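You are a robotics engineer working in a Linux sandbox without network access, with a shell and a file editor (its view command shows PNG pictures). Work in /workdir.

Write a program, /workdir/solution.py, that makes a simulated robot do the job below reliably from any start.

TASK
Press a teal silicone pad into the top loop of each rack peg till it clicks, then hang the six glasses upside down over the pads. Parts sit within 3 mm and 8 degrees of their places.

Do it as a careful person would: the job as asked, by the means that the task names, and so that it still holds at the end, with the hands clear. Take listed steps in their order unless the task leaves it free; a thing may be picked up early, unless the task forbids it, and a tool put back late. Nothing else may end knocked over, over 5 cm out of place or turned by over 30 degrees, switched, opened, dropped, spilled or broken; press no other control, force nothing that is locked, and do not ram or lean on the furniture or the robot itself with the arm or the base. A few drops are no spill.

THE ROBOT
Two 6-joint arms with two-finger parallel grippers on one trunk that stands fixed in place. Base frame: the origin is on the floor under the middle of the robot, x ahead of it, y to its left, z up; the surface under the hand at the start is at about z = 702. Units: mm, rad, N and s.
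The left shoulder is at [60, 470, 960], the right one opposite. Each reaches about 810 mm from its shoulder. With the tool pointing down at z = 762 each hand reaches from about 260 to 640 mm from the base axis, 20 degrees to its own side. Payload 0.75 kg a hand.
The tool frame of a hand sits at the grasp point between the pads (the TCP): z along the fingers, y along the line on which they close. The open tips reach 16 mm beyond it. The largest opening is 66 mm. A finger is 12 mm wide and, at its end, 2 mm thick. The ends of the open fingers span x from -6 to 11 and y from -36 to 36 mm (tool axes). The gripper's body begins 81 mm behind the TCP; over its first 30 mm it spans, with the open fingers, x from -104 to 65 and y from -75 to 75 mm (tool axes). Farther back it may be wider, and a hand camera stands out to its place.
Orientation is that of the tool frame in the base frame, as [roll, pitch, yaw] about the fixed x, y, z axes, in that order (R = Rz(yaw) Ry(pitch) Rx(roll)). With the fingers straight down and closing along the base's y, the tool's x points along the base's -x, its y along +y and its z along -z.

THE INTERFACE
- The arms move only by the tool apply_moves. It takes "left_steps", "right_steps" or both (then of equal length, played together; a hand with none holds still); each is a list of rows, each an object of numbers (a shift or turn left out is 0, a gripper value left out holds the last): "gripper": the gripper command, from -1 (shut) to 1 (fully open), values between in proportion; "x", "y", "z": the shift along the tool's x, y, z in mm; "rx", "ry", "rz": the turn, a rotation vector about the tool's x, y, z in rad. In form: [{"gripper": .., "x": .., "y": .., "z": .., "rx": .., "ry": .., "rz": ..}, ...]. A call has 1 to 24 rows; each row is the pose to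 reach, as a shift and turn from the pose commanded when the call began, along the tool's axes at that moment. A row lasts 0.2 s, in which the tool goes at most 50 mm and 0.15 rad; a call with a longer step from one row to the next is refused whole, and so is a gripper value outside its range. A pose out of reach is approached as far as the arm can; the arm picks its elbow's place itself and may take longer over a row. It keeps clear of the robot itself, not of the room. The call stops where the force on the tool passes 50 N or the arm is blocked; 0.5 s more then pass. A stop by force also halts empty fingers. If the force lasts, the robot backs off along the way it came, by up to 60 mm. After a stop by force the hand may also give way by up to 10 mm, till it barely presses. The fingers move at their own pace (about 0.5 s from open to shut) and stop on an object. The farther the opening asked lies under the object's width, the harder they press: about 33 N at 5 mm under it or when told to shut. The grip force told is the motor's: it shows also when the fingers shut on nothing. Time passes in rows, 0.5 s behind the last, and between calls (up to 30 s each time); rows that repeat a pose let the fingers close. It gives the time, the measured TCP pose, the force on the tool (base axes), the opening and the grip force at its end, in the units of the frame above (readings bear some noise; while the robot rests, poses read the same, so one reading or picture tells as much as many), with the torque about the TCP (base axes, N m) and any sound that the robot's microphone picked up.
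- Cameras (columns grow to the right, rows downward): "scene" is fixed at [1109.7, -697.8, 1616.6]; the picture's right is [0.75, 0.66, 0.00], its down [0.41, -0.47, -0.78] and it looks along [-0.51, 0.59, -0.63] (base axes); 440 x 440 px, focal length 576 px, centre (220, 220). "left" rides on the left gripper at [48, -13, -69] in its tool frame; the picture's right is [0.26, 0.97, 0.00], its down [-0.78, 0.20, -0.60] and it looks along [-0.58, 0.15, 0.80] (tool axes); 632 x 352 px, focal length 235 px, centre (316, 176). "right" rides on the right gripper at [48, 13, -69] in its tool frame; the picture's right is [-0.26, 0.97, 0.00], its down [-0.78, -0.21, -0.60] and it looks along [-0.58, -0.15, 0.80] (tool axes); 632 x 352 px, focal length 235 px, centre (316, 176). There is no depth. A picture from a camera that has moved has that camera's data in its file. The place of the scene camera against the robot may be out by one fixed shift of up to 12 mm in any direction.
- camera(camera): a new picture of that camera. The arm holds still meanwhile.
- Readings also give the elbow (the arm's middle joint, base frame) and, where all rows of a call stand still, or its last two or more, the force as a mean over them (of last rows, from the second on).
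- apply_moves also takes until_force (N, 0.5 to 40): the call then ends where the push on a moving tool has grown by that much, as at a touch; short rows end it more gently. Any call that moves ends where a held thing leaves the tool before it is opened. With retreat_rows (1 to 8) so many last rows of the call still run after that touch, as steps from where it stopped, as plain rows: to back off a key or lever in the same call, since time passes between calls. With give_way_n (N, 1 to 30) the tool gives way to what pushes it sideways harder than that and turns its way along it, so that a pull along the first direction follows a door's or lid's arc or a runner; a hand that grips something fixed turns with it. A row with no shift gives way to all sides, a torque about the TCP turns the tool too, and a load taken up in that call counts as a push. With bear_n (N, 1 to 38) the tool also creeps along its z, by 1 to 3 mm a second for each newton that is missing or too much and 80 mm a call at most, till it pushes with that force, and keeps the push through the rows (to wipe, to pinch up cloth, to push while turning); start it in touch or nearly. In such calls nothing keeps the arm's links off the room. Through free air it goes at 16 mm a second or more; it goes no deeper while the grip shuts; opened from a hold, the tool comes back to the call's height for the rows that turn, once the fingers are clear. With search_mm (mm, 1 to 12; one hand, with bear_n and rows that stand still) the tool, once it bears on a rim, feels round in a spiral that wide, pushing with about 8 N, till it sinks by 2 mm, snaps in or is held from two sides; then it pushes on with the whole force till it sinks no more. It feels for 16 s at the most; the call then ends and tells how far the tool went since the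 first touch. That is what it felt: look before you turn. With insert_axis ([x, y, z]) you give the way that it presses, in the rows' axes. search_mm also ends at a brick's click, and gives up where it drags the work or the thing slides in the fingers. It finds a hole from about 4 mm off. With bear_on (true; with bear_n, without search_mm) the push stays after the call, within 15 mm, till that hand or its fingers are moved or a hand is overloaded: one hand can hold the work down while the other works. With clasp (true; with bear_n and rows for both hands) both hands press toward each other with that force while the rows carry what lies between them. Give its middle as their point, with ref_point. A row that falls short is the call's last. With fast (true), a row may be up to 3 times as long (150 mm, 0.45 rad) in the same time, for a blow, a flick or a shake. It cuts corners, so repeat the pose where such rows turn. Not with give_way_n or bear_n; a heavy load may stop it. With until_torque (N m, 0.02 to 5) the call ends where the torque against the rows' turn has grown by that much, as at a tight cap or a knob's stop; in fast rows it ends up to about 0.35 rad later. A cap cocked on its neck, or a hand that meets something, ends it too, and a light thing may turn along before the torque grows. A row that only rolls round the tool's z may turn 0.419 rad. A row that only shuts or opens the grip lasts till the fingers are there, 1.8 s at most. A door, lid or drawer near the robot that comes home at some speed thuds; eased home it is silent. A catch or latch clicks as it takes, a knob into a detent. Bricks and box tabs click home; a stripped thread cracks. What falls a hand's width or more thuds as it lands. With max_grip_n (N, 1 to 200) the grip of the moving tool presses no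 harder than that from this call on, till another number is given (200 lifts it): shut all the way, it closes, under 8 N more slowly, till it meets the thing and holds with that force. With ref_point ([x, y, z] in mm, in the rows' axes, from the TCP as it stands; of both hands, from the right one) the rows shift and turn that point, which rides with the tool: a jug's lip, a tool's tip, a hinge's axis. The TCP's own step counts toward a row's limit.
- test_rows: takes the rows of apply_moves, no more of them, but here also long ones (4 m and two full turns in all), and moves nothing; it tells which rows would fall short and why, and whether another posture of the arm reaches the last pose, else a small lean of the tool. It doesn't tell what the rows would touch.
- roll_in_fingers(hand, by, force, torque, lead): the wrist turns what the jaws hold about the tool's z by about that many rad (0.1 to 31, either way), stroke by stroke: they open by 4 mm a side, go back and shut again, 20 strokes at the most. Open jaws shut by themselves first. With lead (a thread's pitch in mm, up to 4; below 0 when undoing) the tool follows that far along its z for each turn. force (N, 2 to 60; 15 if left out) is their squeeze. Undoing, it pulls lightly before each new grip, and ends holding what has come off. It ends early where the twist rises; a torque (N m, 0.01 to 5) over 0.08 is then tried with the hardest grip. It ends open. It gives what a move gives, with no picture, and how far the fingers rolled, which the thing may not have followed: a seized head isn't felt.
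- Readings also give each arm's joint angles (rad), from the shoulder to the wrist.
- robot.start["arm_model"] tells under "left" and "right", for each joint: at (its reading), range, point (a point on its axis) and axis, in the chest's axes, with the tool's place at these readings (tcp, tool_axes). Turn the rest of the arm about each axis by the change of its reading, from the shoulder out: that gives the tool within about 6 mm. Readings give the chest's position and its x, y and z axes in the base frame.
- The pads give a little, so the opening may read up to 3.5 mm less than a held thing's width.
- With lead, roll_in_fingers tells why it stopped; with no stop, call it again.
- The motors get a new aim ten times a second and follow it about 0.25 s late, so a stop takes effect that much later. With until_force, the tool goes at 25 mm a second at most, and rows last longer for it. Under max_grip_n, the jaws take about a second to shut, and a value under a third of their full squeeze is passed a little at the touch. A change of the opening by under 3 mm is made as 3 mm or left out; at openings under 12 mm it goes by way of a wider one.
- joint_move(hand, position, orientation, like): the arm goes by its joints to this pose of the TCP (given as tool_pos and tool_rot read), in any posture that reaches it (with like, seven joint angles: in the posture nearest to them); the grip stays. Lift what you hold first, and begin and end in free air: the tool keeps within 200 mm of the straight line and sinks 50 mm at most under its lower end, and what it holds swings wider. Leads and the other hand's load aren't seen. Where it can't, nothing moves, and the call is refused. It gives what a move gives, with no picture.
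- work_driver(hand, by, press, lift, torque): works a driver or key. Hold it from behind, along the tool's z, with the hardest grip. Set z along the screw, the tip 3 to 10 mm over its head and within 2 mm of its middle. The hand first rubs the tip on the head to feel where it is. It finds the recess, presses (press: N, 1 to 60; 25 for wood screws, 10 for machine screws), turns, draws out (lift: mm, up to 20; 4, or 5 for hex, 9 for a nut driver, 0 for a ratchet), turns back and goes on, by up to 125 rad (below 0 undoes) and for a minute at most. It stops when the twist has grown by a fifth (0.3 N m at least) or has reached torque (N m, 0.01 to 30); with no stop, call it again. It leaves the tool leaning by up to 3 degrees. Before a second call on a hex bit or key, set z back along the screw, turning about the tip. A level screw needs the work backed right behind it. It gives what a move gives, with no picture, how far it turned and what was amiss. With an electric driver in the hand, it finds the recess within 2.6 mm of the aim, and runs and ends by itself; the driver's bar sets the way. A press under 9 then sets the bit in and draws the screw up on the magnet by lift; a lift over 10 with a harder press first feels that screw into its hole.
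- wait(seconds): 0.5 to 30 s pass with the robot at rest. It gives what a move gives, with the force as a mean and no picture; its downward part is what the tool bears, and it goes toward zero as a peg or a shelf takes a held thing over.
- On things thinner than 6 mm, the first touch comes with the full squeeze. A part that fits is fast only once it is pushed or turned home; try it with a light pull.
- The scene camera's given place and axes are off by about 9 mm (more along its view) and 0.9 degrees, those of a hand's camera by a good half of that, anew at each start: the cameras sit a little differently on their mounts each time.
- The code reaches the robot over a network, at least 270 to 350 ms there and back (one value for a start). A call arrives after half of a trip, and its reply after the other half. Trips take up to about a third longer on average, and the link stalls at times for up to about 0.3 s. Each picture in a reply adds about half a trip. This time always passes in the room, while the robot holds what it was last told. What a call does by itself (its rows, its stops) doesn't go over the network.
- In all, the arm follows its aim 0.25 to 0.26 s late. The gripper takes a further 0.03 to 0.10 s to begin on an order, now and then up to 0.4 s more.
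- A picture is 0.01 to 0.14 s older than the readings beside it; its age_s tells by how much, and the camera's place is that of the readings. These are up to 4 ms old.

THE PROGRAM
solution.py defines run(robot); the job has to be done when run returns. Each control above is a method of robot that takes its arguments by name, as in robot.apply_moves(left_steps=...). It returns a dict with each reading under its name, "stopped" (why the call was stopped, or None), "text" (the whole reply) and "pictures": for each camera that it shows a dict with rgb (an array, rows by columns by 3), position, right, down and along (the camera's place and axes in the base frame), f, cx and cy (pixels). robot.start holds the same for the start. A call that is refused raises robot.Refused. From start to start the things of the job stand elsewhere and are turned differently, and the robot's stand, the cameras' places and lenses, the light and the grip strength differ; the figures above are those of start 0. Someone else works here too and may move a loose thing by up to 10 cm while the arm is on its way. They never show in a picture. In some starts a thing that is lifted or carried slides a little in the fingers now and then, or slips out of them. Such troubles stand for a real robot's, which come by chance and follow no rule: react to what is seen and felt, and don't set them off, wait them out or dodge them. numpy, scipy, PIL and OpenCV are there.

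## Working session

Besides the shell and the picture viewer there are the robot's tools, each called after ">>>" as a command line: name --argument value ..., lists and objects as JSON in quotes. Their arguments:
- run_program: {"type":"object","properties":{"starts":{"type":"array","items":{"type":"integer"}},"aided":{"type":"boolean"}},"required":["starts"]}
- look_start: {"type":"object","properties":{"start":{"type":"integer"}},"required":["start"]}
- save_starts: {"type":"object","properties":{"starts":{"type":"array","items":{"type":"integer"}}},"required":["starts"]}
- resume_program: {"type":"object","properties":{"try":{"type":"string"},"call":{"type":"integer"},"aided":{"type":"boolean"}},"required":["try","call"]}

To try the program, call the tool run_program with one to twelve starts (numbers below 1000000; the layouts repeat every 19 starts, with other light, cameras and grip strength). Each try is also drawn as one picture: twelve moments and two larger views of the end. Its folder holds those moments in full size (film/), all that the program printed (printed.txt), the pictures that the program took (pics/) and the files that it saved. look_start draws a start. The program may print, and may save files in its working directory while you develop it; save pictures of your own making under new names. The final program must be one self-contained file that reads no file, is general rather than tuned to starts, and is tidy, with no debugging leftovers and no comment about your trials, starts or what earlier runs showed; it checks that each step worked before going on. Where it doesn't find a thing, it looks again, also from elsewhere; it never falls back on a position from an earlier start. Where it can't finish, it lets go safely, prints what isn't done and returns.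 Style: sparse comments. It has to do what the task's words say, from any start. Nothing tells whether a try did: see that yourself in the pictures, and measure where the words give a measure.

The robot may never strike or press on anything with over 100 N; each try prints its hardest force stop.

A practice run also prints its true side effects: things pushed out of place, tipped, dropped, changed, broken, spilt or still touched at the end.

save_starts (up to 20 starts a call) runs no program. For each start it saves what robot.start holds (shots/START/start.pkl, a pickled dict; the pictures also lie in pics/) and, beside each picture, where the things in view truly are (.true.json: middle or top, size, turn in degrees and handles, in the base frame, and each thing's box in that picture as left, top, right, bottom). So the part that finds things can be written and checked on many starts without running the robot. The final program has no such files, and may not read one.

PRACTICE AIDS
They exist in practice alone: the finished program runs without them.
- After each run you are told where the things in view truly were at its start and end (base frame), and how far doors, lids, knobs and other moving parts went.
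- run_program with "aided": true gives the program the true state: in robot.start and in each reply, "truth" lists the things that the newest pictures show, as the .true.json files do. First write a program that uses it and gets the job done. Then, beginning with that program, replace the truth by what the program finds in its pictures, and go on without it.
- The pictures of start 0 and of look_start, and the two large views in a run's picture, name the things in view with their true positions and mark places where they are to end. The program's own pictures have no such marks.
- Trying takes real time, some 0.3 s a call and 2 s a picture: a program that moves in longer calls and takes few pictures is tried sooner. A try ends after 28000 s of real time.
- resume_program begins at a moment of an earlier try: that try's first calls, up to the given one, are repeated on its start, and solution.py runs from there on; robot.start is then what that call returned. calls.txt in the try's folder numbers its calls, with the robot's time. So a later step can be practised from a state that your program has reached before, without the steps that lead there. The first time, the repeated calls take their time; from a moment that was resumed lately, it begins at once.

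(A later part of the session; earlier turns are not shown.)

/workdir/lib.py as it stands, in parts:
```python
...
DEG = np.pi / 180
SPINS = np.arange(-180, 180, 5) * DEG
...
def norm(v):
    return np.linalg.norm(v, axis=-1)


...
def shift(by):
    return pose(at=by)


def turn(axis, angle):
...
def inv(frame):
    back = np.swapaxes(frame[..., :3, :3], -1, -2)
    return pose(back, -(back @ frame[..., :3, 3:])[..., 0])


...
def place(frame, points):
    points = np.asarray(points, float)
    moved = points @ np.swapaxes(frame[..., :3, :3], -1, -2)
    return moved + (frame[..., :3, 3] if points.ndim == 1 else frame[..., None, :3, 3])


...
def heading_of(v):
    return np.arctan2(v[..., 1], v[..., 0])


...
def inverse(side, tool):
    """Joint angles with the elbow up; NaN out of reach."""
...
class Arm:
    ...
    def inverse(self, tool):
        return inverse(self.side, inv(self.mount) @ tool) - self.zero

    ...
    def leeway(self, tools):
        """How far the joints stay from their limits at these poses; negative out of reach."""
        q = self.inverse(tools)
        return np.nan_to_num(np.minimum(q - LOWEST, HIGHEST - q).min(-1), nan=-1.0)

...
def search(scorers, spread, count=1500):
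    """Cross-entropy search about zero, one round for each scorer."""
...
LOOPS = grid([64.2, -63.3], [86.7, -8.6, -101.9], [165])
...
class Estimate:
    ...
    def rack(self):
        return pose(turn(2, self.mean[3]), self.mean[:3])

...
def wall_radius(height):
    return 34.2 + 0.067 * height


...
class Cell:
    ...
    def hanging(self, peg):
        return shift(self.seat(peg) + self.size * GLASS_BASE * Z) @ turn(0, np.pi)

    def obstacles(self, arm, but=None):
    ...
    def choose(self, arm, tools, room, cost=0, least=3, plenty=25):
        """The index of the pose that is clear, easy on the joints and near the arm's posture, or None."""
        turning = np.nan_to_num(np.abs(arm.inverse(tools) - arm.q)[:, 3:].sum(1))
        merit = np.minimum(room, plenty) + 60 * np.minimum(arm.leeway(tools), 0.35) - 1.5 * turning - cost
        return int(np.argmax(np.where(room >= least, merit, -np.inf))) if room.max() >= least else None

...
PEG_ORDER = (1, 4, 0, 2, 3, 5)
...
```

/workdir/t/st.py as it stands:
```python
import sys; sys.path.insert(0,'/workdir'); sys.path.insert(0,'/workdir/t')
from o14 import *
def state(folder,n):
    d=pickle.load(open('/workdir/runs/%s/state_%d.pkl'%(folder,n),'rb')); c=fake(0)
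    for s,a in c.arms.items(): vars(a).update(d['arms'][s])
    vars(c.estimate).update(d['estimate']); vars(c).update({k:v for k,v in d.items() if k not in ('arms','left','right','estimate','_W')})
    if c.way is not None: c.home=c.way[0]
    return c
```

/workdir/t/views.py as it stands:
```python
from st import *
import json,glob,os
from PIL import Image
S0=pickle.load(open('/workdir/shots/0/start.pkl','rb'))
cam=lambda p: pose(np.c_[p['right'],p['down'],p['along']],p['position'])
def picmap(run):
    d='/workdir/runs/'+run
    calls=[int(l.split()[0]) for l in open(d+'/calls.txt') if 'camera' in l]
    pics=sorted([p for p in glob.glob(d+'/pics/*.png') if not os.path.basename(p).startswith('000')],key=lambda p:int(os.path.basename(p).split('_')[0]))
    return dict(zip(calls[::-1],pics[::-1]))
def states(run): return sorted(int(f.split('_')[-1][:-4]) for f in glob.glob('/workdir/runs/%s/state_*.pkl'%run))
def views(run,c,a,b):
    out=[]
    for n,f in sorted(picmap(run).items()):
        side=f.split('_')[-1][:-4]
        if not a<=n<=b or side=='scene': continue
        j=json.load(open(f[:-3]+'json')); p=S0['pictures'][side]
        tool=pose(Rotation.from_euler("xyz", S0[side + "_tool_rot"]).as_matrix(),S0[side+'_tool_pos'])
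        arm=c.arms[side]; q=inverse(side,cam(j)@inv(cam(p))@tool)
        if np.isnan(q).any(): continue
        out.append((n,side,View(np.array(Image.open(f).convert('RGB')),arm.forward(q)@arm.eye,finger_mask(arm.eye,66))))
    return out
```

```bash
cd /workdir && cat src/i_pads.py
```

```text
# ---- Setting things aside

def in_the_way(way, spots, margin):
    gaps = off_rack(way, spots)
    return gaps.min(0) < np.minimum(margin, gaps[0] - 1)


def pad_can_stay(way, spots, margin=0):
    gaps, hemmed_in = off_rack(way, spots) - margin, np.maximum(255 - spots[..., 0], 0)
    return (gaps.min(0) > 45) & (gaps[-1] > 60 + hemmed_in) & (nearest(spots, SHOULDER["right"]) < 575 - margin)


def free_spots(cell):
    """Spots on the strip of table next to the robot, well in from its edges."""
    spots = grid(np.arange(258, 420, 11), np.arange(-601, 600, 11), [cell.table])
    x, y, _ = spots.T
    spots = spots[(x > 172 + 0.23 * np.abs(y)) & (x < 490 + 0.3 * y) & (place(inv(cell.way[0]), spots)[:, 1] < 420)]
    return spots[(nearest(spots, cell.pads) > 62) & (nearest(spots, cell.glasses) > 120)]


def pad_places(cell, arm):
    """Spots for a held pad, each with the tool poses that set it down as near upright as can be."""
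    spots = free_spots(cell)
    spots = spots[pad_can_stay(cell.rack[None], spots, 15)]
    lasting = pad_can_stay(cell.way[np.argmin(apart(cell.way, cell.rack)):], spots, 15)
    tilt = np.ceil((angle_between(arm.pad[:3, 2], -Z) - 55 * DEG) / (np.pi / 2)) * np.pi / 2
    for spot in spots[np.argsort(spots[:, 0] + 0.5 * np.abs(spots[:, 1] + 200) - 1000 * lasting)]:
        pads = resting_pad(cell, spot, SPINS, -tilt * np.sign(arm.pad[0, 2]))
        if tilt:
            next_grips = cap_grips(cell, pads[0], heading_of(pads[:, :3, 2]), STEEP)
            pads = pads[(cell.room(arm, next_grips, 52) > 10) & (arm.leeway(next_grips) > 0.25)]
        if len(pads):
            yield spot + cell.size * PAD_HEIGHT * Z, pads @ inv(arm.pad)


def glass_places(cell, arm):
    spots = free_spots(cell)
    spots = spots[off_rack(cell.way, spots).min(0) > 100]
    stance = shift(cell.size * GLASS_HEIGHT * Z) @ turn(0, np.pi) if arm.holds_foot else np.eye(4)
    for spot in spots[np.argsort(nearest(spots, cell.left.tool[:3, 3]))]:
        yield spot, shift(spot) @ turn(2, SPINS) @ stance @ inv(arm.glass)


def set_aside(cell, arm):
    """Sets what the hand holds on a free spot next to the robot, off the rack's way."""
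    places, things = (glass_places, cell.glasses) if arm.pad is None else (pad_places, cell.pads)
    width = np.clip(arm.width + 17, 30, OPEN)
    for spot, tools in places(cell, arm):
        tool = cell.choose_low(arm, tools, width)
        if tool is not None:
            LOG('aside', spot, 'lean', angle_between(tool[:3, 2], -Z) / DEG)
            cell.travel(arm, shift(60 * Z) @ tool)
            with arm.dip():
                arm.line(shift(6 * Z) @ tool, speed=70)
                arm.line(shift(-1.5 * Z) @ tool, speed=15)
                arm.release(width)
            return things.append(spot)
    raise Failed("there is no free place on the table")


# ---- Handling pads. One that has fallen over is righted by quarter turns, from one steep lean to the other.

STEEP = 41 * DEG


def resting_pad(cell, spot, heading, tilt):
    height = cell.table + cell.size * np.interp(abs(tilt), (0, np.pi / 2, np.pi), (10, 16.75, 6))
    return shift([*spot[:2], height]) @ turn(2, heading) @ turn(1, tilt) @ shift(6 * cell.size * Z)


def find_pad(cell, view, spot):
    """The pose of a pad on the table, upright, on its edge or upside down, and how well it fits."""
    def fit(heading, tilt, spread=(0.002, 0.002, 0.002, 4, 4, 0.3)):
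        return fit_pad(view, resting_pad(cell, spot, heading, tilt), spread, cell.size)

    seen, quality = fit(0, 0)
    if quality < 0.6:
        return max((fit(heading, np.pi / 2, (0.3, 0.002, 0.002, 0.3, 4, 4)) for heading in SPINS[::9]),
                   key=lambda f: f[1])
    return fit(0, np.pi) if shows_plug(view, seen, cell.size) else (seen, quality)


def cap_grips(cell, pad, spin, lean):
    middle = np.maximum(place(pad, -6 * cell.size * Z), (-np.inf, -np.inf, cell.table + 8))
    return shift(middle) @ turn(2, spin) @ turn(1, np.pi + lean) @ shift(3 * Z - TIP)


def go_over_pad(cell, pad):
    """Brings a hand over a pad. Returns its arm and the tool pose that takes the pad across its cap."""
    spins = SPINS[::2] if abs(pad[2, 2]) > 0.5 else heading_of(pad[:3, 2]) + np.array([0, np.pi])
    leans = [0, STEEP] + ([15 * DEG, -15 * DEG, 30 * DEG] if pad[2, 2] > 0.5 else [])
    tools = cap_grips(cell, pad, *grid(spins, leans).T)
    for arm in (cell.right, cell.left):
        grip = cell.choose_low(arm, tools, 52, 50 * angle_between(tools[:, :3, 2], -pad[:3, 2]))
        if grip is not None:
            cell.travel(arm, shift(60 * Z) @ grip, width=52)
            return arm, grip
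    raise Failed("a pad lies where no hand can get at it")


def check_pad(cell, arm, view):
    seen, quality = fit_pad(view, arm.tool @ arm.pad, (0.002, 0.002, 0.002, 2.5, 0.7, 1.5), cell.size)
    LOG('  held', untwist(inv(arm.tool @ arm.pad) @ seen)[3:], quality, arm.width)
    KEEP('held', view=view, seen=seen, size=cell.size)
    if quality < 0.5 or arm.width < 20:
        raise Failed("a pad doesn't sit right between the fingers")
    arm.pad = inv(arm.tool) @ seen
    return arm.pad


def lift_pad(cell, arm, pad, grip):
    with arm.dip():
        arm.line(shift(25 * Z) @ grip, shift(1.5 * Z) @ grip, speed=70)
        arm.settle(grip, (0.9, 1.8, 0.9))
        view = arm.look()
        seen, quality = fit_pad(view, pad, (0.002, 0.002, 0.002, 1.5, 1.5, 1), cell.size)
        LOG('  between', (seen - pad)[:3, 3], quality)
        KEEP('between', view=view, seen=seen, size=cell.size)
        if quality < 0.5 or norm((seen - pad)[:3, 3]) > 5:
            raise Failed("a pad has moved")
        held = inv(arm.tool) @ seen
        arm.pad = frame_along(unit(held[:3, 2] * [1, abs(pad[2, 2]), 1]), held[:3, 3] * [1, 0, 1])
        arm.grip(0)
        LOG('  gripped', arm.width)
    check_pad(cell, arm, arm.look())
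    return arm


def take_pad(cell, index):
    """Lifts a loose pad. Returns the arm that holds it."""
    pad = resting_pad(cell, cell.pads.pop(index), 0, 0)
    for _ in range(4):
        arm, grip = go_over_pad(cell, pad)
        view, expected = arm.look(), pad
        spots = [spot for spot in cell.spot_loose_pads([view]) if nearest(spot, cell.pads) > 20] or [pad[:3, 3]]
        pad, quality = find_pad(cell, view, spots[np.argmin(nearest(spots, pad[:3, 3]))])
        moved = (pad - expected)[:3, 3]
        LOG('pad', arm.side, pad[:3, 3], moved, quality, 'lean', angle_between(grip[:3, 2], -Z) / DEG, pad[:3, 2] if pad[2, 2] < 0.5 else '')
        KEEP('pad', view=view, seen=pad, size=cell.size)
        if quality > 0.6 and norm(moved) < 12 and angle_between(pad[:3, 2], expected[:3, 2]) < 8 * DEG:
            return lift_pad(cell, arm, pad, shift(moved) @ grip)
    raise Failed("a pad isn't where it was seen")


def pad_on_loop(cell, arm, peg):
    """The pose of the pad on the loop under a hand, or None."""
    view = arm.look()
    level = cell.sight_rack(arm, view) @ shift(cell.seat(peg) + 2 * Z)
    if sample(teal(view.rgb), project(inv(level) @ view.camera, ring(9, -4, 24))[None]).clip(0, 0.3).mean() < 0.15:
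        return None
    return fit_pad(view, level, (0.002, 0.25, 0.002, 4, 4, 1.5), cell.size)[0]


def clear_loop(cell, peg):
    """If a pad lies loose on a loop, takes it off and sets it on the table."""
    pad = cell.rack @ shift(cell.seat(peg))
    for _ in range(2):
        arm, grip = go_over_pad(cell, pad)
        expected, pad = pad, pad_on_loop(cell, arm, peg)
        if pad is None:
            return
        LOG('  perched', untwist(inv(expected) @ pad) * [57, 57, 57, 1, 1, 1])
    set_aside(cell, lift_pad(cell, arm, pad, shift((pad - expected)[:3, 3]) @ grip))


def push_home(arm, tool):
    """Touches down right over a pose, then presses harder and harder till there is a click or the fingers slide."""
    target, arm.heard = place(tool, TIP), ""
    for allowed in (1.3, 1.4, 1.6, 1.9, np.inf):
        arm.settle(shift(9.5 * Z) @ tool, (0.6, 0.6, 1.5))
        arm.line(shift(3 * Z) @ tool, speed=12, loaded=True)
        LOG('   touch', place(arm.tool, TIP) - target)
        if nearest(place(arm.tool, TIP), target) < allowed + 0.5:
            arm.push(tool, -5 * Z)
            LOG('   push', 5, place(arm.tool, TIP) - target, arm.force, arm.width)
        touch = place(arm.tool, TIP)
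        if nearest(touch, target) < allowed or "snap" in arm.heard:
            break
        tool = shift((target - touch) * [0.5, 0.5, 0]) @ tool
    for force in (12, 19, 26, 33, 39):
        if "snap" in arm.heard or place(arm.tool, TIP)[2] < touch[2] - 2.5:
            break
        arm.push(tool, -force * Z)
        LOG('   push', force, place(arm.tool, TIP) - target, arm.force, arm.width)
    arm.push(arm.tool, -2 * Z)


def press_on_loop(cell, peg):
    """Presses the pad in the right hand into a peg's loop or, with the fingertips, the pad that lies there.
    Tells whether it clicked. Lest the pad tip toward the loop's open side, the jaws close across the handle."""
    arm = cell.right
    held, width = (shift(TIP) @ turn(1, np.pi), 14) if arm.pad is None else (arm.pad, 44)
    tools = shift(cell.seat(peg) + 0.8 * np.sign(LOOPS[peg, 0]) * X) @ turn(2, SPINS) @ inv(held)
    tool = cell.choose_low(arm, cell.rack @ tools, width, 150 * np.maximum(np.abs(tools[:, 1, 1]), 0.6))
    if tool is None:
        raise Failed("a peg is out of reach")
    seated = inv(cell.rack) @ tool @ held
    LOG('press', peg, width, heading_of((inv(cell.rack) @ tool)[:3, 1]) / DEG, cell.room(arm, tool[None], width), arm.leeway(tool))
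    cell.travel(arm, shift(60 * Z) @ tool, width)
    with arm.dip():
        arm.line(shift(14 * Z) @ tool, speed=60)
        view = arm.look()
        held = held if arm.pad is None else check_pad(cell, arm, view)
        with suppress(Failed):
            push_home(arm, cell.sight_rack(arm, view) @ seated @ inv(held))
        arm.release(width)
    pad, clicked = pad_on_loop(cell, arm, peg), "snap" in arm.heard
    LOG('  lies', pad is not None and untwist(inv(cell.rack @ shift(cell.seat(peg))) @ pad) * [57, 57, 57, 1, 1, 1])
    if not clicked and (pad is None or nearest(pad[:3, 3], place(cell.rack, cell.seat(peg))) > 3):
        raise Failed("a pad doesn't stay in its loop")
    return clicked


def fit_next_pad(cell, failures):
    if len(cell.padded) == 6:
        return True
    peg = min(set(range(6)) - cell.padded)
    if failures:
        clear_loop(cell, peg)
    if not cell.pads:
        raise Failed("a pad wasn't found")
    arm = take_pad(cell, -failures % len(cell.pads))
    if arm is cell.left or angle_between(arm.pad[:3, 2], -Z) > 20 * DEG:
        set_aside(cell, arm)
    elif any(press_on_loop(cell, peg) for _ in range(2)):
        cell.padded.add(peg)
    else:
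        raise Failed("a pad doesn't click in")
    return False
```

```bash
cd /workdir && python build.py >/dev/null; cat > t/o54.py <<'EOF'
from views import *
def H(tilt,h,t): return shift([-2-.362*t,0,16-t])@turn(1,-tilt*DEG)@shift(-h*Z)
for d in sorted(glob.glob('/workdir/runs/109*'))+sorted(glob.glob('/workdir/runs/099*')):
    run=os.path.basename(d)
    for n in states(run):
        c=state(run,n)
        if len(c.padded)==6: break
    else: continue
    arm=c.right
    print(run,n,c.rack[:2,3].round(),round(heading_of(c.rack[:3,0])/DEG),'size %.3f'%c.size)
    for g in ((25,11,48),(33,8,49),(40,11,52)):
        hold=H(*g); c.hung={}; out=[]
        for peg in PEG_ORDER:
            x,y,_=LOOPS[peg]
            places=c.hanging(peg)@turn(2,np.pi*(x>0)+SPINS/4); tools=c.rack@places@inv(hold)
            up=c.rack@shift([11*np.sign(x),0,120])@places@inv(hold)
            room=c.room(arm,tools,points=c.obstacles(arm,but=peg)); lw=np.minimum(arm.leeway(tools),arm.leeway(up))
            b=c.choose(arm,tools,np.where(lw>.03,room,-99),8*np.abs(SPINS/4)-5*np.clip(room,-3,12),least=-30)
            out.append('%d: -'%peg if b is None else '%d: s%+3d r%3d l%.2f q5 %.2f'%(peg,SPINS[b]/4/DEG,room[b],lw[b],arm.inverse(tools[b])[4]))
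            c.hung[peg]=0
        print('   ',g[0],' | '.join(out))
EOF
cd t && python o54.py
```

```text
109_start101 392 [ 382. -230.] -28 size 0.994
    25 1: s +0 r 14 l0.55 q5 1.31 | 4: s +0 r 14 l0.64 q5 0.84 | 0: s+23 r  4 l0.54 q5 1.26 | 2: s-25 r  3 l0.51 q5 1.32 | 3: s-23 r  4 l0.58 q5 0.78 | 5: s+23 r  3 l0.71 q5 0.91
    33 1: s +0 r 20 l0.44 q5 1.44 | 4: s +0 r 20 l0.69 q5 0.89 | 0: s+26 r  5 l0.53 q5 1.30 | 2: s-26 r  4 l0.36 q5 1.48 | 3: s-26 r  5 l0.52 q5 0.72 | 5: s+25 r  4 l0.81 q5 1.01
    40 1: s -2 r 19 l0.34 q5 1.55 | 4: s +2 r 19 l0.76 q5 0.96 | 0: s+29 r  4 l0.52 q5 1.29 | 2: s-29 r  3 l0.26 q5 1.60 | 3: s-29 r  4 l0.45 q5 0.65 | 5: s+29 r  2 l0.72 q5 1.12
109_start102 518 [ 390. -168.] -46 size 0.997
    25 1: s +0 r 14 l0.70 q5 1.18 | 4: s +0 r 14 l0.71 q5 1.15 | 0: s+23 r  5 l0.48 q5 1.15 | 2: s-23 r  3 l0.64 q5 1.20 | 3: s-23 r  5 l0.50 q5 1.13 | 5: s+23 r  3 l0.66 q5 1.18
    33 1: s +0 r 20 l0.64 q5 1.26 | 4: s +0 r 20 l0.67 q5 1.24 | 0: s+26 r  5 l0.50 q5 1.13 | 2: s-26 r  4 l0.51 q5 1.34 | 3: s-26 r  5 l0.51 q5 1.10 | 5: s+25 r  4 l0.54 q5 1.31
    40 1: s -2 r 20 l0.57 q5 1.36 | 4: s +2 r 20 l0.60 q5 1.33 | 0: s+31 r  4 l0.51 q5 1.06 | 2: s-29 r  3 l0.41 q5 1.46 | 3: s-29 r  4 l0.52 q5 1.04 | 5: s+29 r  2 l0.43 q5 1.44
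109_start110 332 [ 383. -229.] -33 size 0.996
    25 1: s +0 r 14 l0.56 q5 1.31 | 4: s +0 r 14 l0.74 q5 0.94 | 0: s+23 r  5 l0.54 q5 1.26 | 2: s-23 r  3 l0.52 q5 1.31 | 3: s-23 r  5 l0.68 q5 0.88 | 5: s+23 r  3 l0.80 q5 1.00
    33 1: s +0 r 20 l0.46 q5 1.43 | 4: s +0 r 20 l0.80 q5 1.00 | 0: s+26 r  5 l0.53 q5 1.28 | 2: s-26 r  4 l0.37 q5 1.47 | 3: s-26 r  5 l0.63 q5 0.83 | 5: s+25 r  4 l0.71 q5 1.11
    40 1: s -2 r 19 l0.36 q5 1.54 | 4: s +2 r 19 l0.84 q5 1.08 | 0: s+29 r  4 l0.52 q5 1.27 | 2: s-29 r  3 l0.26 q5 1.59 | 3: s-29 r  4 l0.58 q5 0.78 | 5: s+29 r  2 l0.62 q5 1.22
109_start111 395 [ 383. -188.] -32 size 0.998
    25 1: s +0 r 14 l0.53 q5 1.34 | 4: s +0 r 14 l0.82 q5 1.02 | 0: s+23 r  5 l0.47 q5 1.31 | 2: s-23 r  3 l0.49 q5 1.35 | 3: s-23 r  5 l0.65 q5 0.98 | 5: s+23 r  3 l0.75 q5 1.07
    33 1: s +0 r 20 l0.44 q5 1.45 | 4: s +0 r 20 l0.82 q5 1.08 | 0: s+26 r  5 l0.46 q5 1.32 | 2: s-26 r  4 l0.35 q5 1.50 | 3: s-26 r  5 l0.67 q5 0.92 | 5: s+25 r  4 l0.66 q5 1.18
    40 1: s -2 r 20 l0.35 q5 1.56 | 4: s +2 r 20 l0.77 q5 1.16 | 0: s+31 r  4 l0.47 q5 1.27 | 2: s-29 r  3 l0.24 q5 1.63 | 3: s-29 r  4 l0.66 q5 0.86 | 5: s+29 r  2 l0.56 q5 1.30
109_start112 378 [ 377. -226.] -25 size 0.967
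    25 1: s +0 r 15 l0.54 q5 1.32 | 4: s +0 r 14 l0.63 q5 0.83 | 0: s+25 r  4 l0.55 q5 1.26 | 2: s-25 r  3 l0.50 q5 1.33 | 3: s-25 r  4 l0.55 q5 0.75 | 5: s+25 r  2 l0.71 q5 0.91
    33 1: s -2 r 19 l0.40 q5 1.47 | 4: s +2 r 19 l0.70 q5 0.90 | 0: s+26 r  4 l0.54 q5 1.31 | 2: s-26 r  3 l0.35 q5 1.49 | 3: s-25 r  4 l0.52 q5 0.72 | 5: s+23 r  3 l0.79 q5 0.99
    40 1: s -2 r 17 l0.32 q5 1.57 | 4: s +2 r 17 l0.74 q5 0.94 | 0: s+31 r  3 l0.53 q5 1.28 | 2: s-31 r  1 l0.24 q5 1.61 | 3: s-28 r  2 l0.45 q5 0.65 | 5: s+27 r  1 l0.76 q5 1.09
109_start113 643 [ 390. -229.] -33 size 0.998
    25 1: s +0 r 14 l0.50 q5 1.37 | 4: s +0 r 14 l0.78 q5 0.98 | 0: s+23 r  5 l0.53 q5 1.32 | 2: s-23 r  3 l0.46 q5 1.37 | 3: s-23 r  5 l0.72 q5 0.92 | 5: s+23 r  3 l0.76 q5 1.04
    33 1: s +0 r 20 l0.40 q5 1.49 | 4: s +0 r 20 l0.83 q5 1.03 | 0: s+26 r  5 l0.52 q5 1.34 | 2: s-26 r  4 l0.31 q5 1.53 | 3: s-26 r  5 l0.67 q5 0.87 | 5: s+25 r  4 l0.68 q5 1.15
    40 1: s -2 r 20 l0.30 q5 1.60 | 4: s +2 r 20 l0.81 q5 1.11 | 0: s+31 r  4 l0.52 q5 1.31 | 2: s-29 r  3 l0.20 q5 1.65 | 3: s-29 r  4 l0.61 q5 0.81 | 5: s+29 r  2 l0.59 q5 1.26
109_start114 510 [ 382. -234.] -31 size 0.993
    25 1: s +0 r 14 l0.54 q5 1.33 | 4: s +0 r 14 l0.71 q5 0.91 | 0: s+23 r  4 l0.54 q5 1.27 | 2: s-25 r  3 l0.49 q5 1.34 | 3: s-23 r  4 l0.65 q5 0.85 | 5: s+25 r  3 l0.78 q5 0.98
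    33 1: s +0 r 20 l0.43 q5 1.45 | 4: s +0 r 20 l0.76 q5 0.96 | 0: s+26 r  5 l0.53 q5 1.30 | 2: s-26 r  4 l0.35 q5 1.49 | 3: s-26 r  5 l0.59 q5 0.79 | 5: s+25 r  4 l0.74 q5 1.08
    40 1: s -2 r 19 l0.33 q5 1.56 | 4: s +2 r 19 l0.83 q5 1.03 | 0: s+29 r  4 l0.52 q5 1.29 | 2: s-29 r  3 l0.24 q5 1.61 | 3: s-29 r  4 l0.53 q5 0.73 | 5: s+29 r  2 l0.65 q5 1.19
109_start115 329 [ 388. -161.] -41 size 0.995
    25 1: s +0 r 14 l0.63 q5 1.24 | 4: s +0 r 14 l0.76 q5 1.12 | 0: s+23 r  4 l0.46 q5 1.22 | 2: s-23 r  3 l0.58 q5 1.26 | 3: s-23 r  4 l0.54 q5 1.09 | 5: s+23 r  3 l0.68 q5 1.16
    33 1: s +0 r 20 l0.56 q5 1.33 | 4: s +0 r 20 l0.71 q5 1.19 | 0: s+26 r  5 l0.47 q5 1.20 | 2: s-26 r  4 l0.45 q5 1.41 | 3: s-26 r  5 l0.56 q5 1.04 | 5: s+25 r  4 l0.57 q5 1.28
    40 1: s -2 r 19 l0.49 q5 1.43 | 4: s +2 r 19 l0.65 q5 1.27 | 0: s+29 r  4 l0.48 q5 1.14 | 2: s-29 r  3 l0.34 q5 1.53 | 3: s-29 r  4 l0.57 q5 0.98 | 5: s+29 r  2 l0.47 q5 1.40
109_start116 533 [ 363. -220.] -14 size 0.992
    25 1: s +0 r 14 l0.47 q5 1.38 | 4: s +0 r 14 l0.54 q5 0.74 | 0: s+23 r  4 l0.54 q5 1.33 | 2: s-25 r  3 l0.46 q5 1.38 | 3: s-23 r  4 l0.48 q5 0.68 | 5: s+25 r  3 l0.63 q5 0.83
    33 1: s +0 r 20 l0.34 q5 1.53 | 4: s +0 r 20 l0.57 q5 0.77 | 0: s+26 r  5 l0.50 q5 1.39 | 2: s-26 r  4 l0.30 q5 1.54 | 3: s-26 r  5 l0.40 q5 0.60 | 5: s+25 r  4 l0.70 q5 0.90
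    40 1: s -2 r 19 l0.23 q5 1.65 | 4: s +2 r 19 l0.64 q5 0.84 | 0: s+29 r  4 l0.51 q5 1.39 | 2: s-29 r  3 l0.19 q5 1.66 | 3: s-29 r  4 l0.33 q5 0.53 | 5: s+29 r  2 l0.73 q5 1.01
109_start117 342 [ 397. -162.] -47 size 0.997
    25 1: s +0 r 14 l0.65 q5 1.23 | 4: s +0 r 14 l0.67 q5 1.21 | 0: s+23 r  5 l0.47 q5 1.21 | 2: s-23 r  3 l0.59 q5 1.25 | 3: s-23 r  5 l0.48 q5 1.19 | 5: s+23 r  3 l0.61 q5 1.24
    33 1: s +0 r 20 l0.59 q5 1.31 | 4: s +0 r 20 l0.61 q5 1.29 | 0: s+26 r  5 l0.48 q5 1.18 | 2: s-26 r  4 l0.46 q5 1.40 | 3: s-26 r  5 l0.49 q5 1.16 | 5: s+25 r  4 l0.49 q5 1.37
    40 1: s -2 r 20 l0.52 q5 1.40 | 4: s +2 r 20 l0.54 q5 1.38 | 0: s+31 r  4 l0.50 q5 1.10 | 2: s-29 r  3 l0.36 q5 1.51 | 3: s-29 r  4 l0.50 q5 1.10 | 5: s+29 r  2 l0.38 q5 1.50
099_start100 370 [ 380. -228.] -28 size 0.994
    25 1: s +0 r 14 l0.51 q5 1.35 | 4: s +0 r 14 l0.70 q5 0.90 | 0: s+23 r  4 l0.54 q5 1.30 | 2: s-25 r  3 l0.47 q5 1.36 | 3: s-23 r  4 l0.63 q5 0.83 | 5: s+23 r  3 l0.76 q5 0.96
    33 1: s +0 r 20 l0.40 q5 1.47 | 4: s +0 r 20 l0.74 q5 0.94 | 0: s+26 r  5 l0.53 q5 1.33 | 2: s-26 r  4 l0.33 q5 1.51 | 3: s-26 r  5 l0.58 q5 0.78 | 5: s+25 r  4 l0.75 q5 1.07
    40 1: s -2 r 19 l0.31 q5 1.59 | 4: s +2 r 19 l0.82 q5 1.02 | 0: s+29 r  4 l0.52 q5 1.32 | 2: s-29 r  3 l0.22 q5 1.63 | 3: s-29 r  4 l0.51 q5 0.71 | 5: s+29 r  2 l0.67 q5 1.18
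099_start101 408 [ 382. -227.] -28 size 0.994
    25 1: s +0 r 14 l0.55 q5 1.31 | 4: s +0 r 14 l0.65 q5 0.85 | 0: s+23 r  4 l0.54 q5 1.26 | 2: s-25 r  3 l0.51 q5 1.32 | 3: s-23 r  4 l0.59 q5 0.79 | 5: s+23 r  3 l0.72 q5 0.92
    33 1: s +0 r 20 l0.44 q5 1.44 | 4: s +0 r 20 l0.70 q5 0.90 | 0: s+26 r  5 l0.53 q5 1.29 | 2: s-26 r  4 l0.37 q5 1.47 | 3: s-26 r  5 l0.53 q5 0.73 | 5: s+25 r  4 l0.80 q5 1.02
    40 1: s -2 r 19 l0.34 q5 1.55 | 4: s +2 r 19 l0.77 q5 0.97 | 0: s+29 r  4 l0.52 q5 1.28 | 2: s-29 r  3 l0.26 q5 1.59 | 3: s-29 r  4 l0.46 q5 0.66 | 5: s+29 r  2 l0.72 q5 1.13
099_start102 578 [ 381. -188.] -49 size 1.001
    25 1: s +0 r 14 l0.75 q5 1.13 | 4: s +0 r 14 l0.74 q5 1.14 | 0: s+25 r  5 l0.56 q5 1.08 | 2: s-23 r  4 l0.67 q5 1.16 | 3: s-25 r  5 l0.55 q5 1.09 | 5: s+23 r  4 l0.66 q5 1.17
    33 1: s +0 r 20 l0.68 q5 1.22 | 4: s +0 r 20 l0.67 q5 1.23 | 0: s+26 r  5 l0.57 q5 1.07 | 2: s-26 r  4 l0.55 q5 1.30 | 3: s-26 r  5 l0.56 q5 1.08 | 5: s+25 r  4 l0.54 q5 1.30
    40 1: s -2 r 20 l0.61 q5 1.31 | 4: s +2 r 20 l0.60 q5 1.32 | 0: s+31 r  4 l0.57 q5 1.01 | 2: s-29 r  3 l0.45 q5 1.42 | 3: s-29 r  4 l0.56 q5 1.04 | 5: s+29 r  3 l0.43 q5 1.43
099_start103 559 [ 417. -229.] -82 size 0.996
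    25 1: s +0 r 14 l0.73 q5 0.93 | 4: s +0 r 14 l0.44 q5 1.42 | 0: s+23 r  5 l0.68 q5 0.88 | 2: s-23 r  3 l0.79 q5 0.99 | 3: s-23 r  5 l0.41 q5 1.40 | 5: s+23 r  3 l0.42 q5 1.42
    33 1: s +0 r 20 l0.77 q5 0.97 | 4: s +0 r 20 l0.33 q5 1.55 | 0: s+26 r  5 l0.61 q5 0.81 | 2: s-26 r  4 l0.75 q5 1.10 | 3: s-26 r  5 l0.42 q5 1.42 | 5: s+25 r  4 l0.27 q5 1.58
    40 1: s -2 r 20 l0.83 q5 1.03 | 4: s +2 r 20 l0.23 q5 1.67 | 0: s+31 r  4 l0.51 q5 0.71 | 2: s-29 r  3 l0.67 q5 1.20 | 3: s-29 r  4 l0.41 q5 1.40 | 5: s+29 r  2 l0.15 q5 1.71
099_start105 326 [ 377. -224.] -23 size 0.996
    25 1: s +0 r 14 l0.50 q5 1.37 | 4: s +0 r 14 l0.64 q5 0.84 | 0: s+23 r  5 l0.52 q5 1.32 | 2: s-23 r  3 l0.47 q5 1.36 | 3: s-23 r  5 l0.58 q5 0.78 | 5: s+23 r  3 l0.70 q5 0.90
    33 1: s +0 r 20 l0.38 q5 1.50 | 4: s +0 r 20 l0.68 q5 0.88 | 0: s+26 r  5 l0.50 q5 1.36 | 2: s-26 r  4 l0.32 q5 1.53 | 3: s-26 r  5 l0.52 q5 0.72 | 5: s+25 r  4 l0.79 q5 1.00
    40 1: s -2 r 19 l0.27 q5 1.62 | 4: s +2 r 19 l0.76 q5 0.96 | 0: s+29 r  4 l0.49 q5 1.36 | 2: s-29 r  3 l0.21 q5 1.65 | 3: s-29 r  4 l0.45 q5 0.65 | 5: s+29 r  2 l0.73 q5 1.11
099_start106 325 [ 388. -234.] -32 size 0.995
    25 1: s +0 r 14 l0.52 q5 1.34 | 4: s +0 r 14 l0.74 q5 0.94 | 0: s+23 r  4 l0.55 q5 1.29 | 2: s-25 r  3 l0.47 q5 1.36 | 3: s-23 r  4 l0.68 q5 0.88 | 5: s+23 r  3 l0.79 q5 1.01
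    33 1: s +0 r 20 l0.41 q5 1.46 | 4: s +0 r 20 l0.79 q5 0.99 | 0: s+26 r  5 l0.54 q5 1.32 | 2: s-26 r  4 l0.33 q5 1.51 | 3: s-26 r  5 l0.62 q5 0.82 | 5: s+25 r  4 l0.71 q5 1.11
    40 1: s -2 r 19 l0.32 q5 1.57 | 4: s +2 r 19 l0.85 q5 1.06 | 0: s+29 r  4 l0.53 q5 1.30 | 2: s-29 r  3 l0.22 q5 1.63 | 3: s-29 r  4 l0.55 q5 0.75 | 5: s+29 r  2 l0.62 q5 1.22
099_start107 392 [ 389. -229.] -31 size 0.997
    25 1: s +0 r 14 l0.59 q5 1.28 | 4: s +0 r 14 l0.67 q5 0.87 | 0: s+23 r  5 l0.51 q5 1.23 | 2: s-23 r  3 l0.55 q5 1.28 | 3: s-23 r  5 l0.61 q5 0.81 | 5: s+23 r  3 l0.73 q5 0.93
    33 1: s +0 r 20 l0.48 q5 1.40 | 4: s +0 r 20 l0.72 q5 0.92 | 0: s+26 r  5 l0.50 q5 1.26 | 2: s-26 r  4 l0.40 q5 1.44 | 3: s-26 r  5 l0.56 q5 0.76 | 5: s+25 r  4 l0.79 q5 1.04
    40 1: s -2 r 20 l0.39 q5 1.51 | 4: s +2 r 20 l0.80 q5 1.00 | 0: s+31 r  4 l0.50 q5 1.23 | 2: s-29 r  3 l0.29 q5 1.56 | 3: s-29 r  4 l0.50 q5 0.70 | 5: s+29 r  2 l0.70 q5 1.15
099_start13 423 [ 369. -219.] -19 size 0.972
    25 1: s +0 r 15 l0.50 q5 1.36 | 4: s +0 r 14 l0.59 q5 0.79 | 0: s+25 r  4 l0.55 q5 1.29 | 2: s-25 r  3 l0.48 q5 1.36 | 3: s-25 r  4 l0.52 q5 0.72 | 5: s+25 r  2 l0.67 q5 0.87
    33 1: s -2 r 20 l0.36 q5 1.51 | 4: s +2 r 20 l0.66 q5 0.86 | 0: s+26 r  4 l0.52 q5 1.35 | 2: s-26 r  3 l0.32 q5 1.52 | 3: s-26 r  4 l0.46 q5 0.66 | 5: s+23 r  3 l0.75 q5 0.95
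    40 1: s -2 r 18 l0.27 q5 1.61 | 4: s +2 r 18 l0.70 q5 0.90 | 0: s+29 r  3 l0.51 q5 1.35 | 2: s-31 r  1 l0.21 q5 1.64 | 3: s-29 r  3 l0.39 q5 0.59 | 5: s+27 r  1 l0.77 q5 1.04
099_start9 353 [ 398. -231.] -47 size 0.998
    25 1: s +0 r 14 l0.64 q5 1.23 | 4: s +0 r 14 l0.78 q5 1.09 | 0: s+23 r  5 l0.58 q5 1.18 | 2: s-23 r  3 l0.56 q5 1.26 | 3: s-23 r  5 l0.66 q5 1.03 | 5: s+23 r  3 l0.67 q5 1.14
    33 1: s +0 r 20 l0.56 q5 1.33 | 4: s +0 r 20 l0.73 q5 1.16 | 0: s+26 r  5 l0.58 q5 1.18 | 2: s-26 r  4 l0.43 q5 1.41 | 3: s-26 r  5 l0.67 q5 1.00 | 5: s+25 r  4 l0.57 q5 1.26
    40 1: s -2 r 20 l0.48 q5 1.43 | 4: s +2 r 20 l0.67 q5 1.25 | 0: s+31 r  4 l0.59 q5 1.12 | 2: s-29 r  3 l0.33 q5 1.52 | 3: s-29 r  4 l0.68 q5 0.95 | 5: s+29 r  2 l0.47 q5 1.38
```

```bash
cd /workdir && cat > t/o55.py <<'EOF'
import glob,re,numpy as np
np.set_printoptions(precision=1,suppress=True,linewidth=200)
rows=[]
for f in sorted(glob.glob('/workdir/runs/0[6-9]*/log.txt')+glob.glob('/workdir/runs/109*/log.txt')):
    prev=''
    for l in open(f,errors='ignore'):
        m=re.search(r'held \[(.*?)\] (\S+) (\S+)',l)
        if m and len(m[1].split())==6:
            v=np.array(m[1].split(),float); rows.append(np.r_[v,float(m[2]),float(m[3])])
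            if abs(v[1])>5 or abs(v[5])>3 or float(m[3])<58: print(f.split('/')[-2],l.split()[0],v[[1,3,5]],m[2],m[3],'|',prev.split()[2])
        if 'settle' not in l and 'true' not in l and 'detour' not in l: prev=l
R=np.array(rows); ok=R[:,7]>55
print(len(R),np.percentile(R[ok][:,[1,3,5,7]],[1,10,50,90,99],axis=0))
EOF
python t/o55.py
```

```text
063_start0 579 [ 2.7 -4.9  3.4] 0.42 59.7 | hang
063_start0 582 [ 3.  -5.   3.7] 0.59 59.7 | down
063_start8 447 [ 9.4 -6.1  5.1] 0.53 59.7 | hang
063_start8 450 [10.  -6.9  5.1] 0.6 59.7 | down
063_start8 488 [10.3 -6.3  5.7] 0.59 59.7 | hang
063_start8 491 [10.4 -6.2  5.7] 0.58 59.7 | down
063_start8 529 [11.3 -6.6  5.9] 0.59 59.7 | hang
063_start8 532 [12.2 -7.8  5.4] 0.58 59.7 | down
063_start8 569 [  9.9 -10.3   5.3] 0.13 0.0 | hang
067_start10 469 [ 2.8  1.4 -3.3] 0.41 64.2 | hang
067_start10 471 [ 6.9  0.7 -4. ] 0.52 64.2 | hang
067_start10 475 [ 6.8  0.7 -3.9] 0.57 64.2 | down
067_start10 548 [ 5.7  0.4 -2. ] 0.59 64.6 | down
067_start11 547 [ 6.  -0.1 -2.6] 0.54 64.3 | hang
067_start11 551 [ 5.7  0.2 -2.5] 0.55 64.3 | down
067_start5 577 [ 5.  -0.2 -2.6] 0.48 64.7 | hang
067_start5 579 [ 4.4  1.3 -3.2] 0.51 64.7 | hang
067_start5 583 [ 3.6  1.3 -3.9] 0.58 64.7 | down
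067_start7 479 [ 5.   1.1 -2.3] 0.53 64.8 | down
068_start12 402 [ 5.2 -1.2  0.3] 0.53 62.4 | hang
068_start12 549 [ 8.2 -1.6  2.1] 0.5 62.6 | hang
068_start12 551 [ 6.9 -0.7  2.5] 0.58 62.6 | hang
068_start12 556 [ 5.5 -0.6  1.6] 0.58 62.4 | down
068_start15 627 [ 6.9 -0.7  1.2] 0.55 62.6 | hang
068_start15 632 [ 6.4 -1.3  0.8] 0.62 62.6 | down
068_start18 695 [ 7.4 -1.4  1. ] 0.43 62.8 | hang
068_start18 700 [ 6.7 -1.4  0.8] 0.49 62.6 | down
068_start21 477 [ 5.4 -0.7  1.5] 0.53 63.0 | hang
099_start101 532 [-2.4  2.3 -4.7] 0.44 63.2 | down
099_start103 777 [ 6.5  0.5 -1.5] 0.55 63.7 | down
099_start105 449 [ 5.6  1.7 -2.8] 0.53 63.9 | hang
099_start105 455 [ 6.4  0.7 -3.3] 0.53 63.9 | down
099_start106 354 [ 6.8 -1.   1.5] 0.46 62.4 | hang
099_start106 359 [ 5.7 -1.   1.4] 0.53 62.0 | down
099_start9 386 [-8.   1.8 -1.5] 0.49 63.2 | hang
099_start9 392 [-6.4  1.4 -1.1] 0.49 63.2 | hang
109_start101 748 [ 5.2  0.9 -1.6] 0.53 64.6 | hang
109_start110 497 [2.  2.1 3.4] 0.12 61.0 | hang
109_start110 499 [1.7 4.8 3.6] 0.15 61.0 | hang
109_start110 501 [-3.6  5.2  3.9] 0.17 61.0 | hang
109_start110 505 [-5.7  0.7  3.6] 0.24 60.0 | down
109_start110 513 [ 0.8 -7.4  3.8] 0.27 58.4 | hang
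109_start110 515 [ 2.4 -7.8  4.1] 0.28 58.4 | hang
109_start110 519 [ -2.  -10.1   2.9] 0.3 57.7 | down
109_start110 527 [ -5.1 -10.5   3.1] 0.33 57.7 | hang
109_start110 531 [ -3.2 -16.3   3.7] 0.32 57.2 | down
109_start110 539 [ -7.2 -14.8   4.9] 0.28 57.2 | hang
109_start110 543 [ -5.1 -17.2   3.3] 0.38 57.0 | down
109_start110 551 [ -5.8 -17.1   3.2] 0.32 57.0 | hang
109_start110 555 [ -5.3 -17.4   3. ] 0.41 56.9 | down
109_start110 812 [-5.8 -5.3 -0.1] 0.31 61.1 | hang
109_start110 823 [-5.2 -6.7  0.3] 0.37 61.1 | down
109_start110 850 [-5.1 -7.   1.3] 0.37 61.0 | hang
109_start110 861 [-5.  -7.5  0.9] 0.38 61.0 | down
109_start110 888 [-5.1 -7.3  0.1] 0.39 61.0 | hang
109_start110 907 [-5.  -7.4  0.2] 0.39 60.8 | hang
109_start111 724 [-0.8  0.1 -4.2] 0.49 62.1 | at
109_start116 612 [ 2.5 -4.3  3.5] 0.5 59.8 | hang
109_start116 614 [ 2.6 -4.5  3.7] 0.55 59.8 | hang
109_start116 619 [ 2.9 -4.8  3.2] 0.6 59.8 | down
620 [[-5.3 -9.7 -3.3 57.8]
 [-1.4 -2.3 -1.6 61. ]
 [-0.3  1.  -0.4 63. ]
 [ 3.1  2.2  1.5 64. ]
 [ 8.   3.3  4.7 64.6]]
```

```bash
cd /workdir && cat > t/o56.py <<'EOF'
from views import *
def H(tilt,h,t): return shift([-2-.362*t,0,16-t])@turn(1,-tilt*DEG)@shift(-h*Z)
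def fingers(w):
    P=[]
    for t in np.arange(0,95,1.):
        xs=np.linspace(max(-2-.362*t,-26),min(7.8+.203*t,26),25); 
        for s in (-1,1):
            for y in (w/2+.101*t,w/2+min(2+.45*t,30)): P.append(np.c_[xs,0*xs+s*y,0*xs+16-t])
    return np.vstack(P)
F=fingers(66)
def gd(P,c):
    r=norm(P[:,:2]-c)-wall_radius(np.clip(P[:,2],5,104))+np.clip(5-P[:,2],0,5)*1.3; z=np.maximum(-P[:,2],0)
    return np.where(r>0,np.hypot(r,z),np.where(z>0,z,r)).min()
for g in ((25,11,48),(33,8,49),(33,11,50),(36,11,51),(40,8,51),(40,11,52)):
    out=[]
    for spin in (0,5,10,15,20,25,30):
        P=place(turn(2,spin*DEG)@inv(H(*g)),F)
        out.append('%2d: %4.1f/%4.1f x%2d'%(spin,gd(P,[0,94]),gd(P,[0,-94]),P[:,0].max()))
    print(g,' | '.join(out),'depth %d'%P[:,2].max())
EOF
cd t && python o56.py
```

```text
(25, 11, 48)  0: -0.2/-0.2 x44 |  5:  1.0/-1.0 x47 | 10:  1.5/-0.5 x50 | 15:  1.3/ 1.2 x52 | 20:  0.3/ 3.9 x54 | 25: -1.4/ 6.8 x55 | 30: -3.2/10.3 x57 depth 47
(33, 8, 49)  0:  0.7/ 0.7 x49 |  5:  1.9/ 0.3 x52 | 10:  2.8/ 1.1 x55 | 15:  3.0/ 2.6 x57 | 20:  2.4/ 4.1 x58 | 25:  1.2/ 6.3 x59 | 30: -0.7/ 9.5 x60 depth 39
(33, 11, 50)  0: -1.2/-1.2 x50 |  5:  0.3/-2.5 x53 | 10:  1.2/-2.4 x55 | 15:  1.5/-1.1 x57 | 20:  1.0/ 1.3 x59 | 25: -0.3/ 4.7 x60 | 30: -2.2/ 8.4 x61 depth 43
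(36, 11, 51)  0: -1.8/-1.8 x52 |  5: -0.0/-3.3 x55 | 10:  1.1/-3.5 x58 | 15:  1.4/-2.3 x60 | 20:  1.0/ 0.1 x61 | 25: -0.1/ 3.6 x62 | 30: -1.9/ 7.7 x63 depth 41
(40, 8, 51)  0: -0.5/-0.5 x54 |  5:  1.1/-1.2 x57 | 10:  2.3/-0.6 x59 | 15:  2.8/ 0.5 x61 | 20:  2.6/ 2.8 x63 | 25:  1.8/ 5.1 x64 | 30:  0.1/ 7.9 x64 depth 35
(40, 11, 52)  0: -2.2/-2.2 x55 |  5: -0.3/-3.8 x58 | 10:  0.9/-4.3 x60 | 15:  1.4/-3.3 x62 | 20:  1.3/-1.0 x63 | 25:  0.3/ 2.2 x64 | 30: -1.3/ 6.1 x65 depth 38
```

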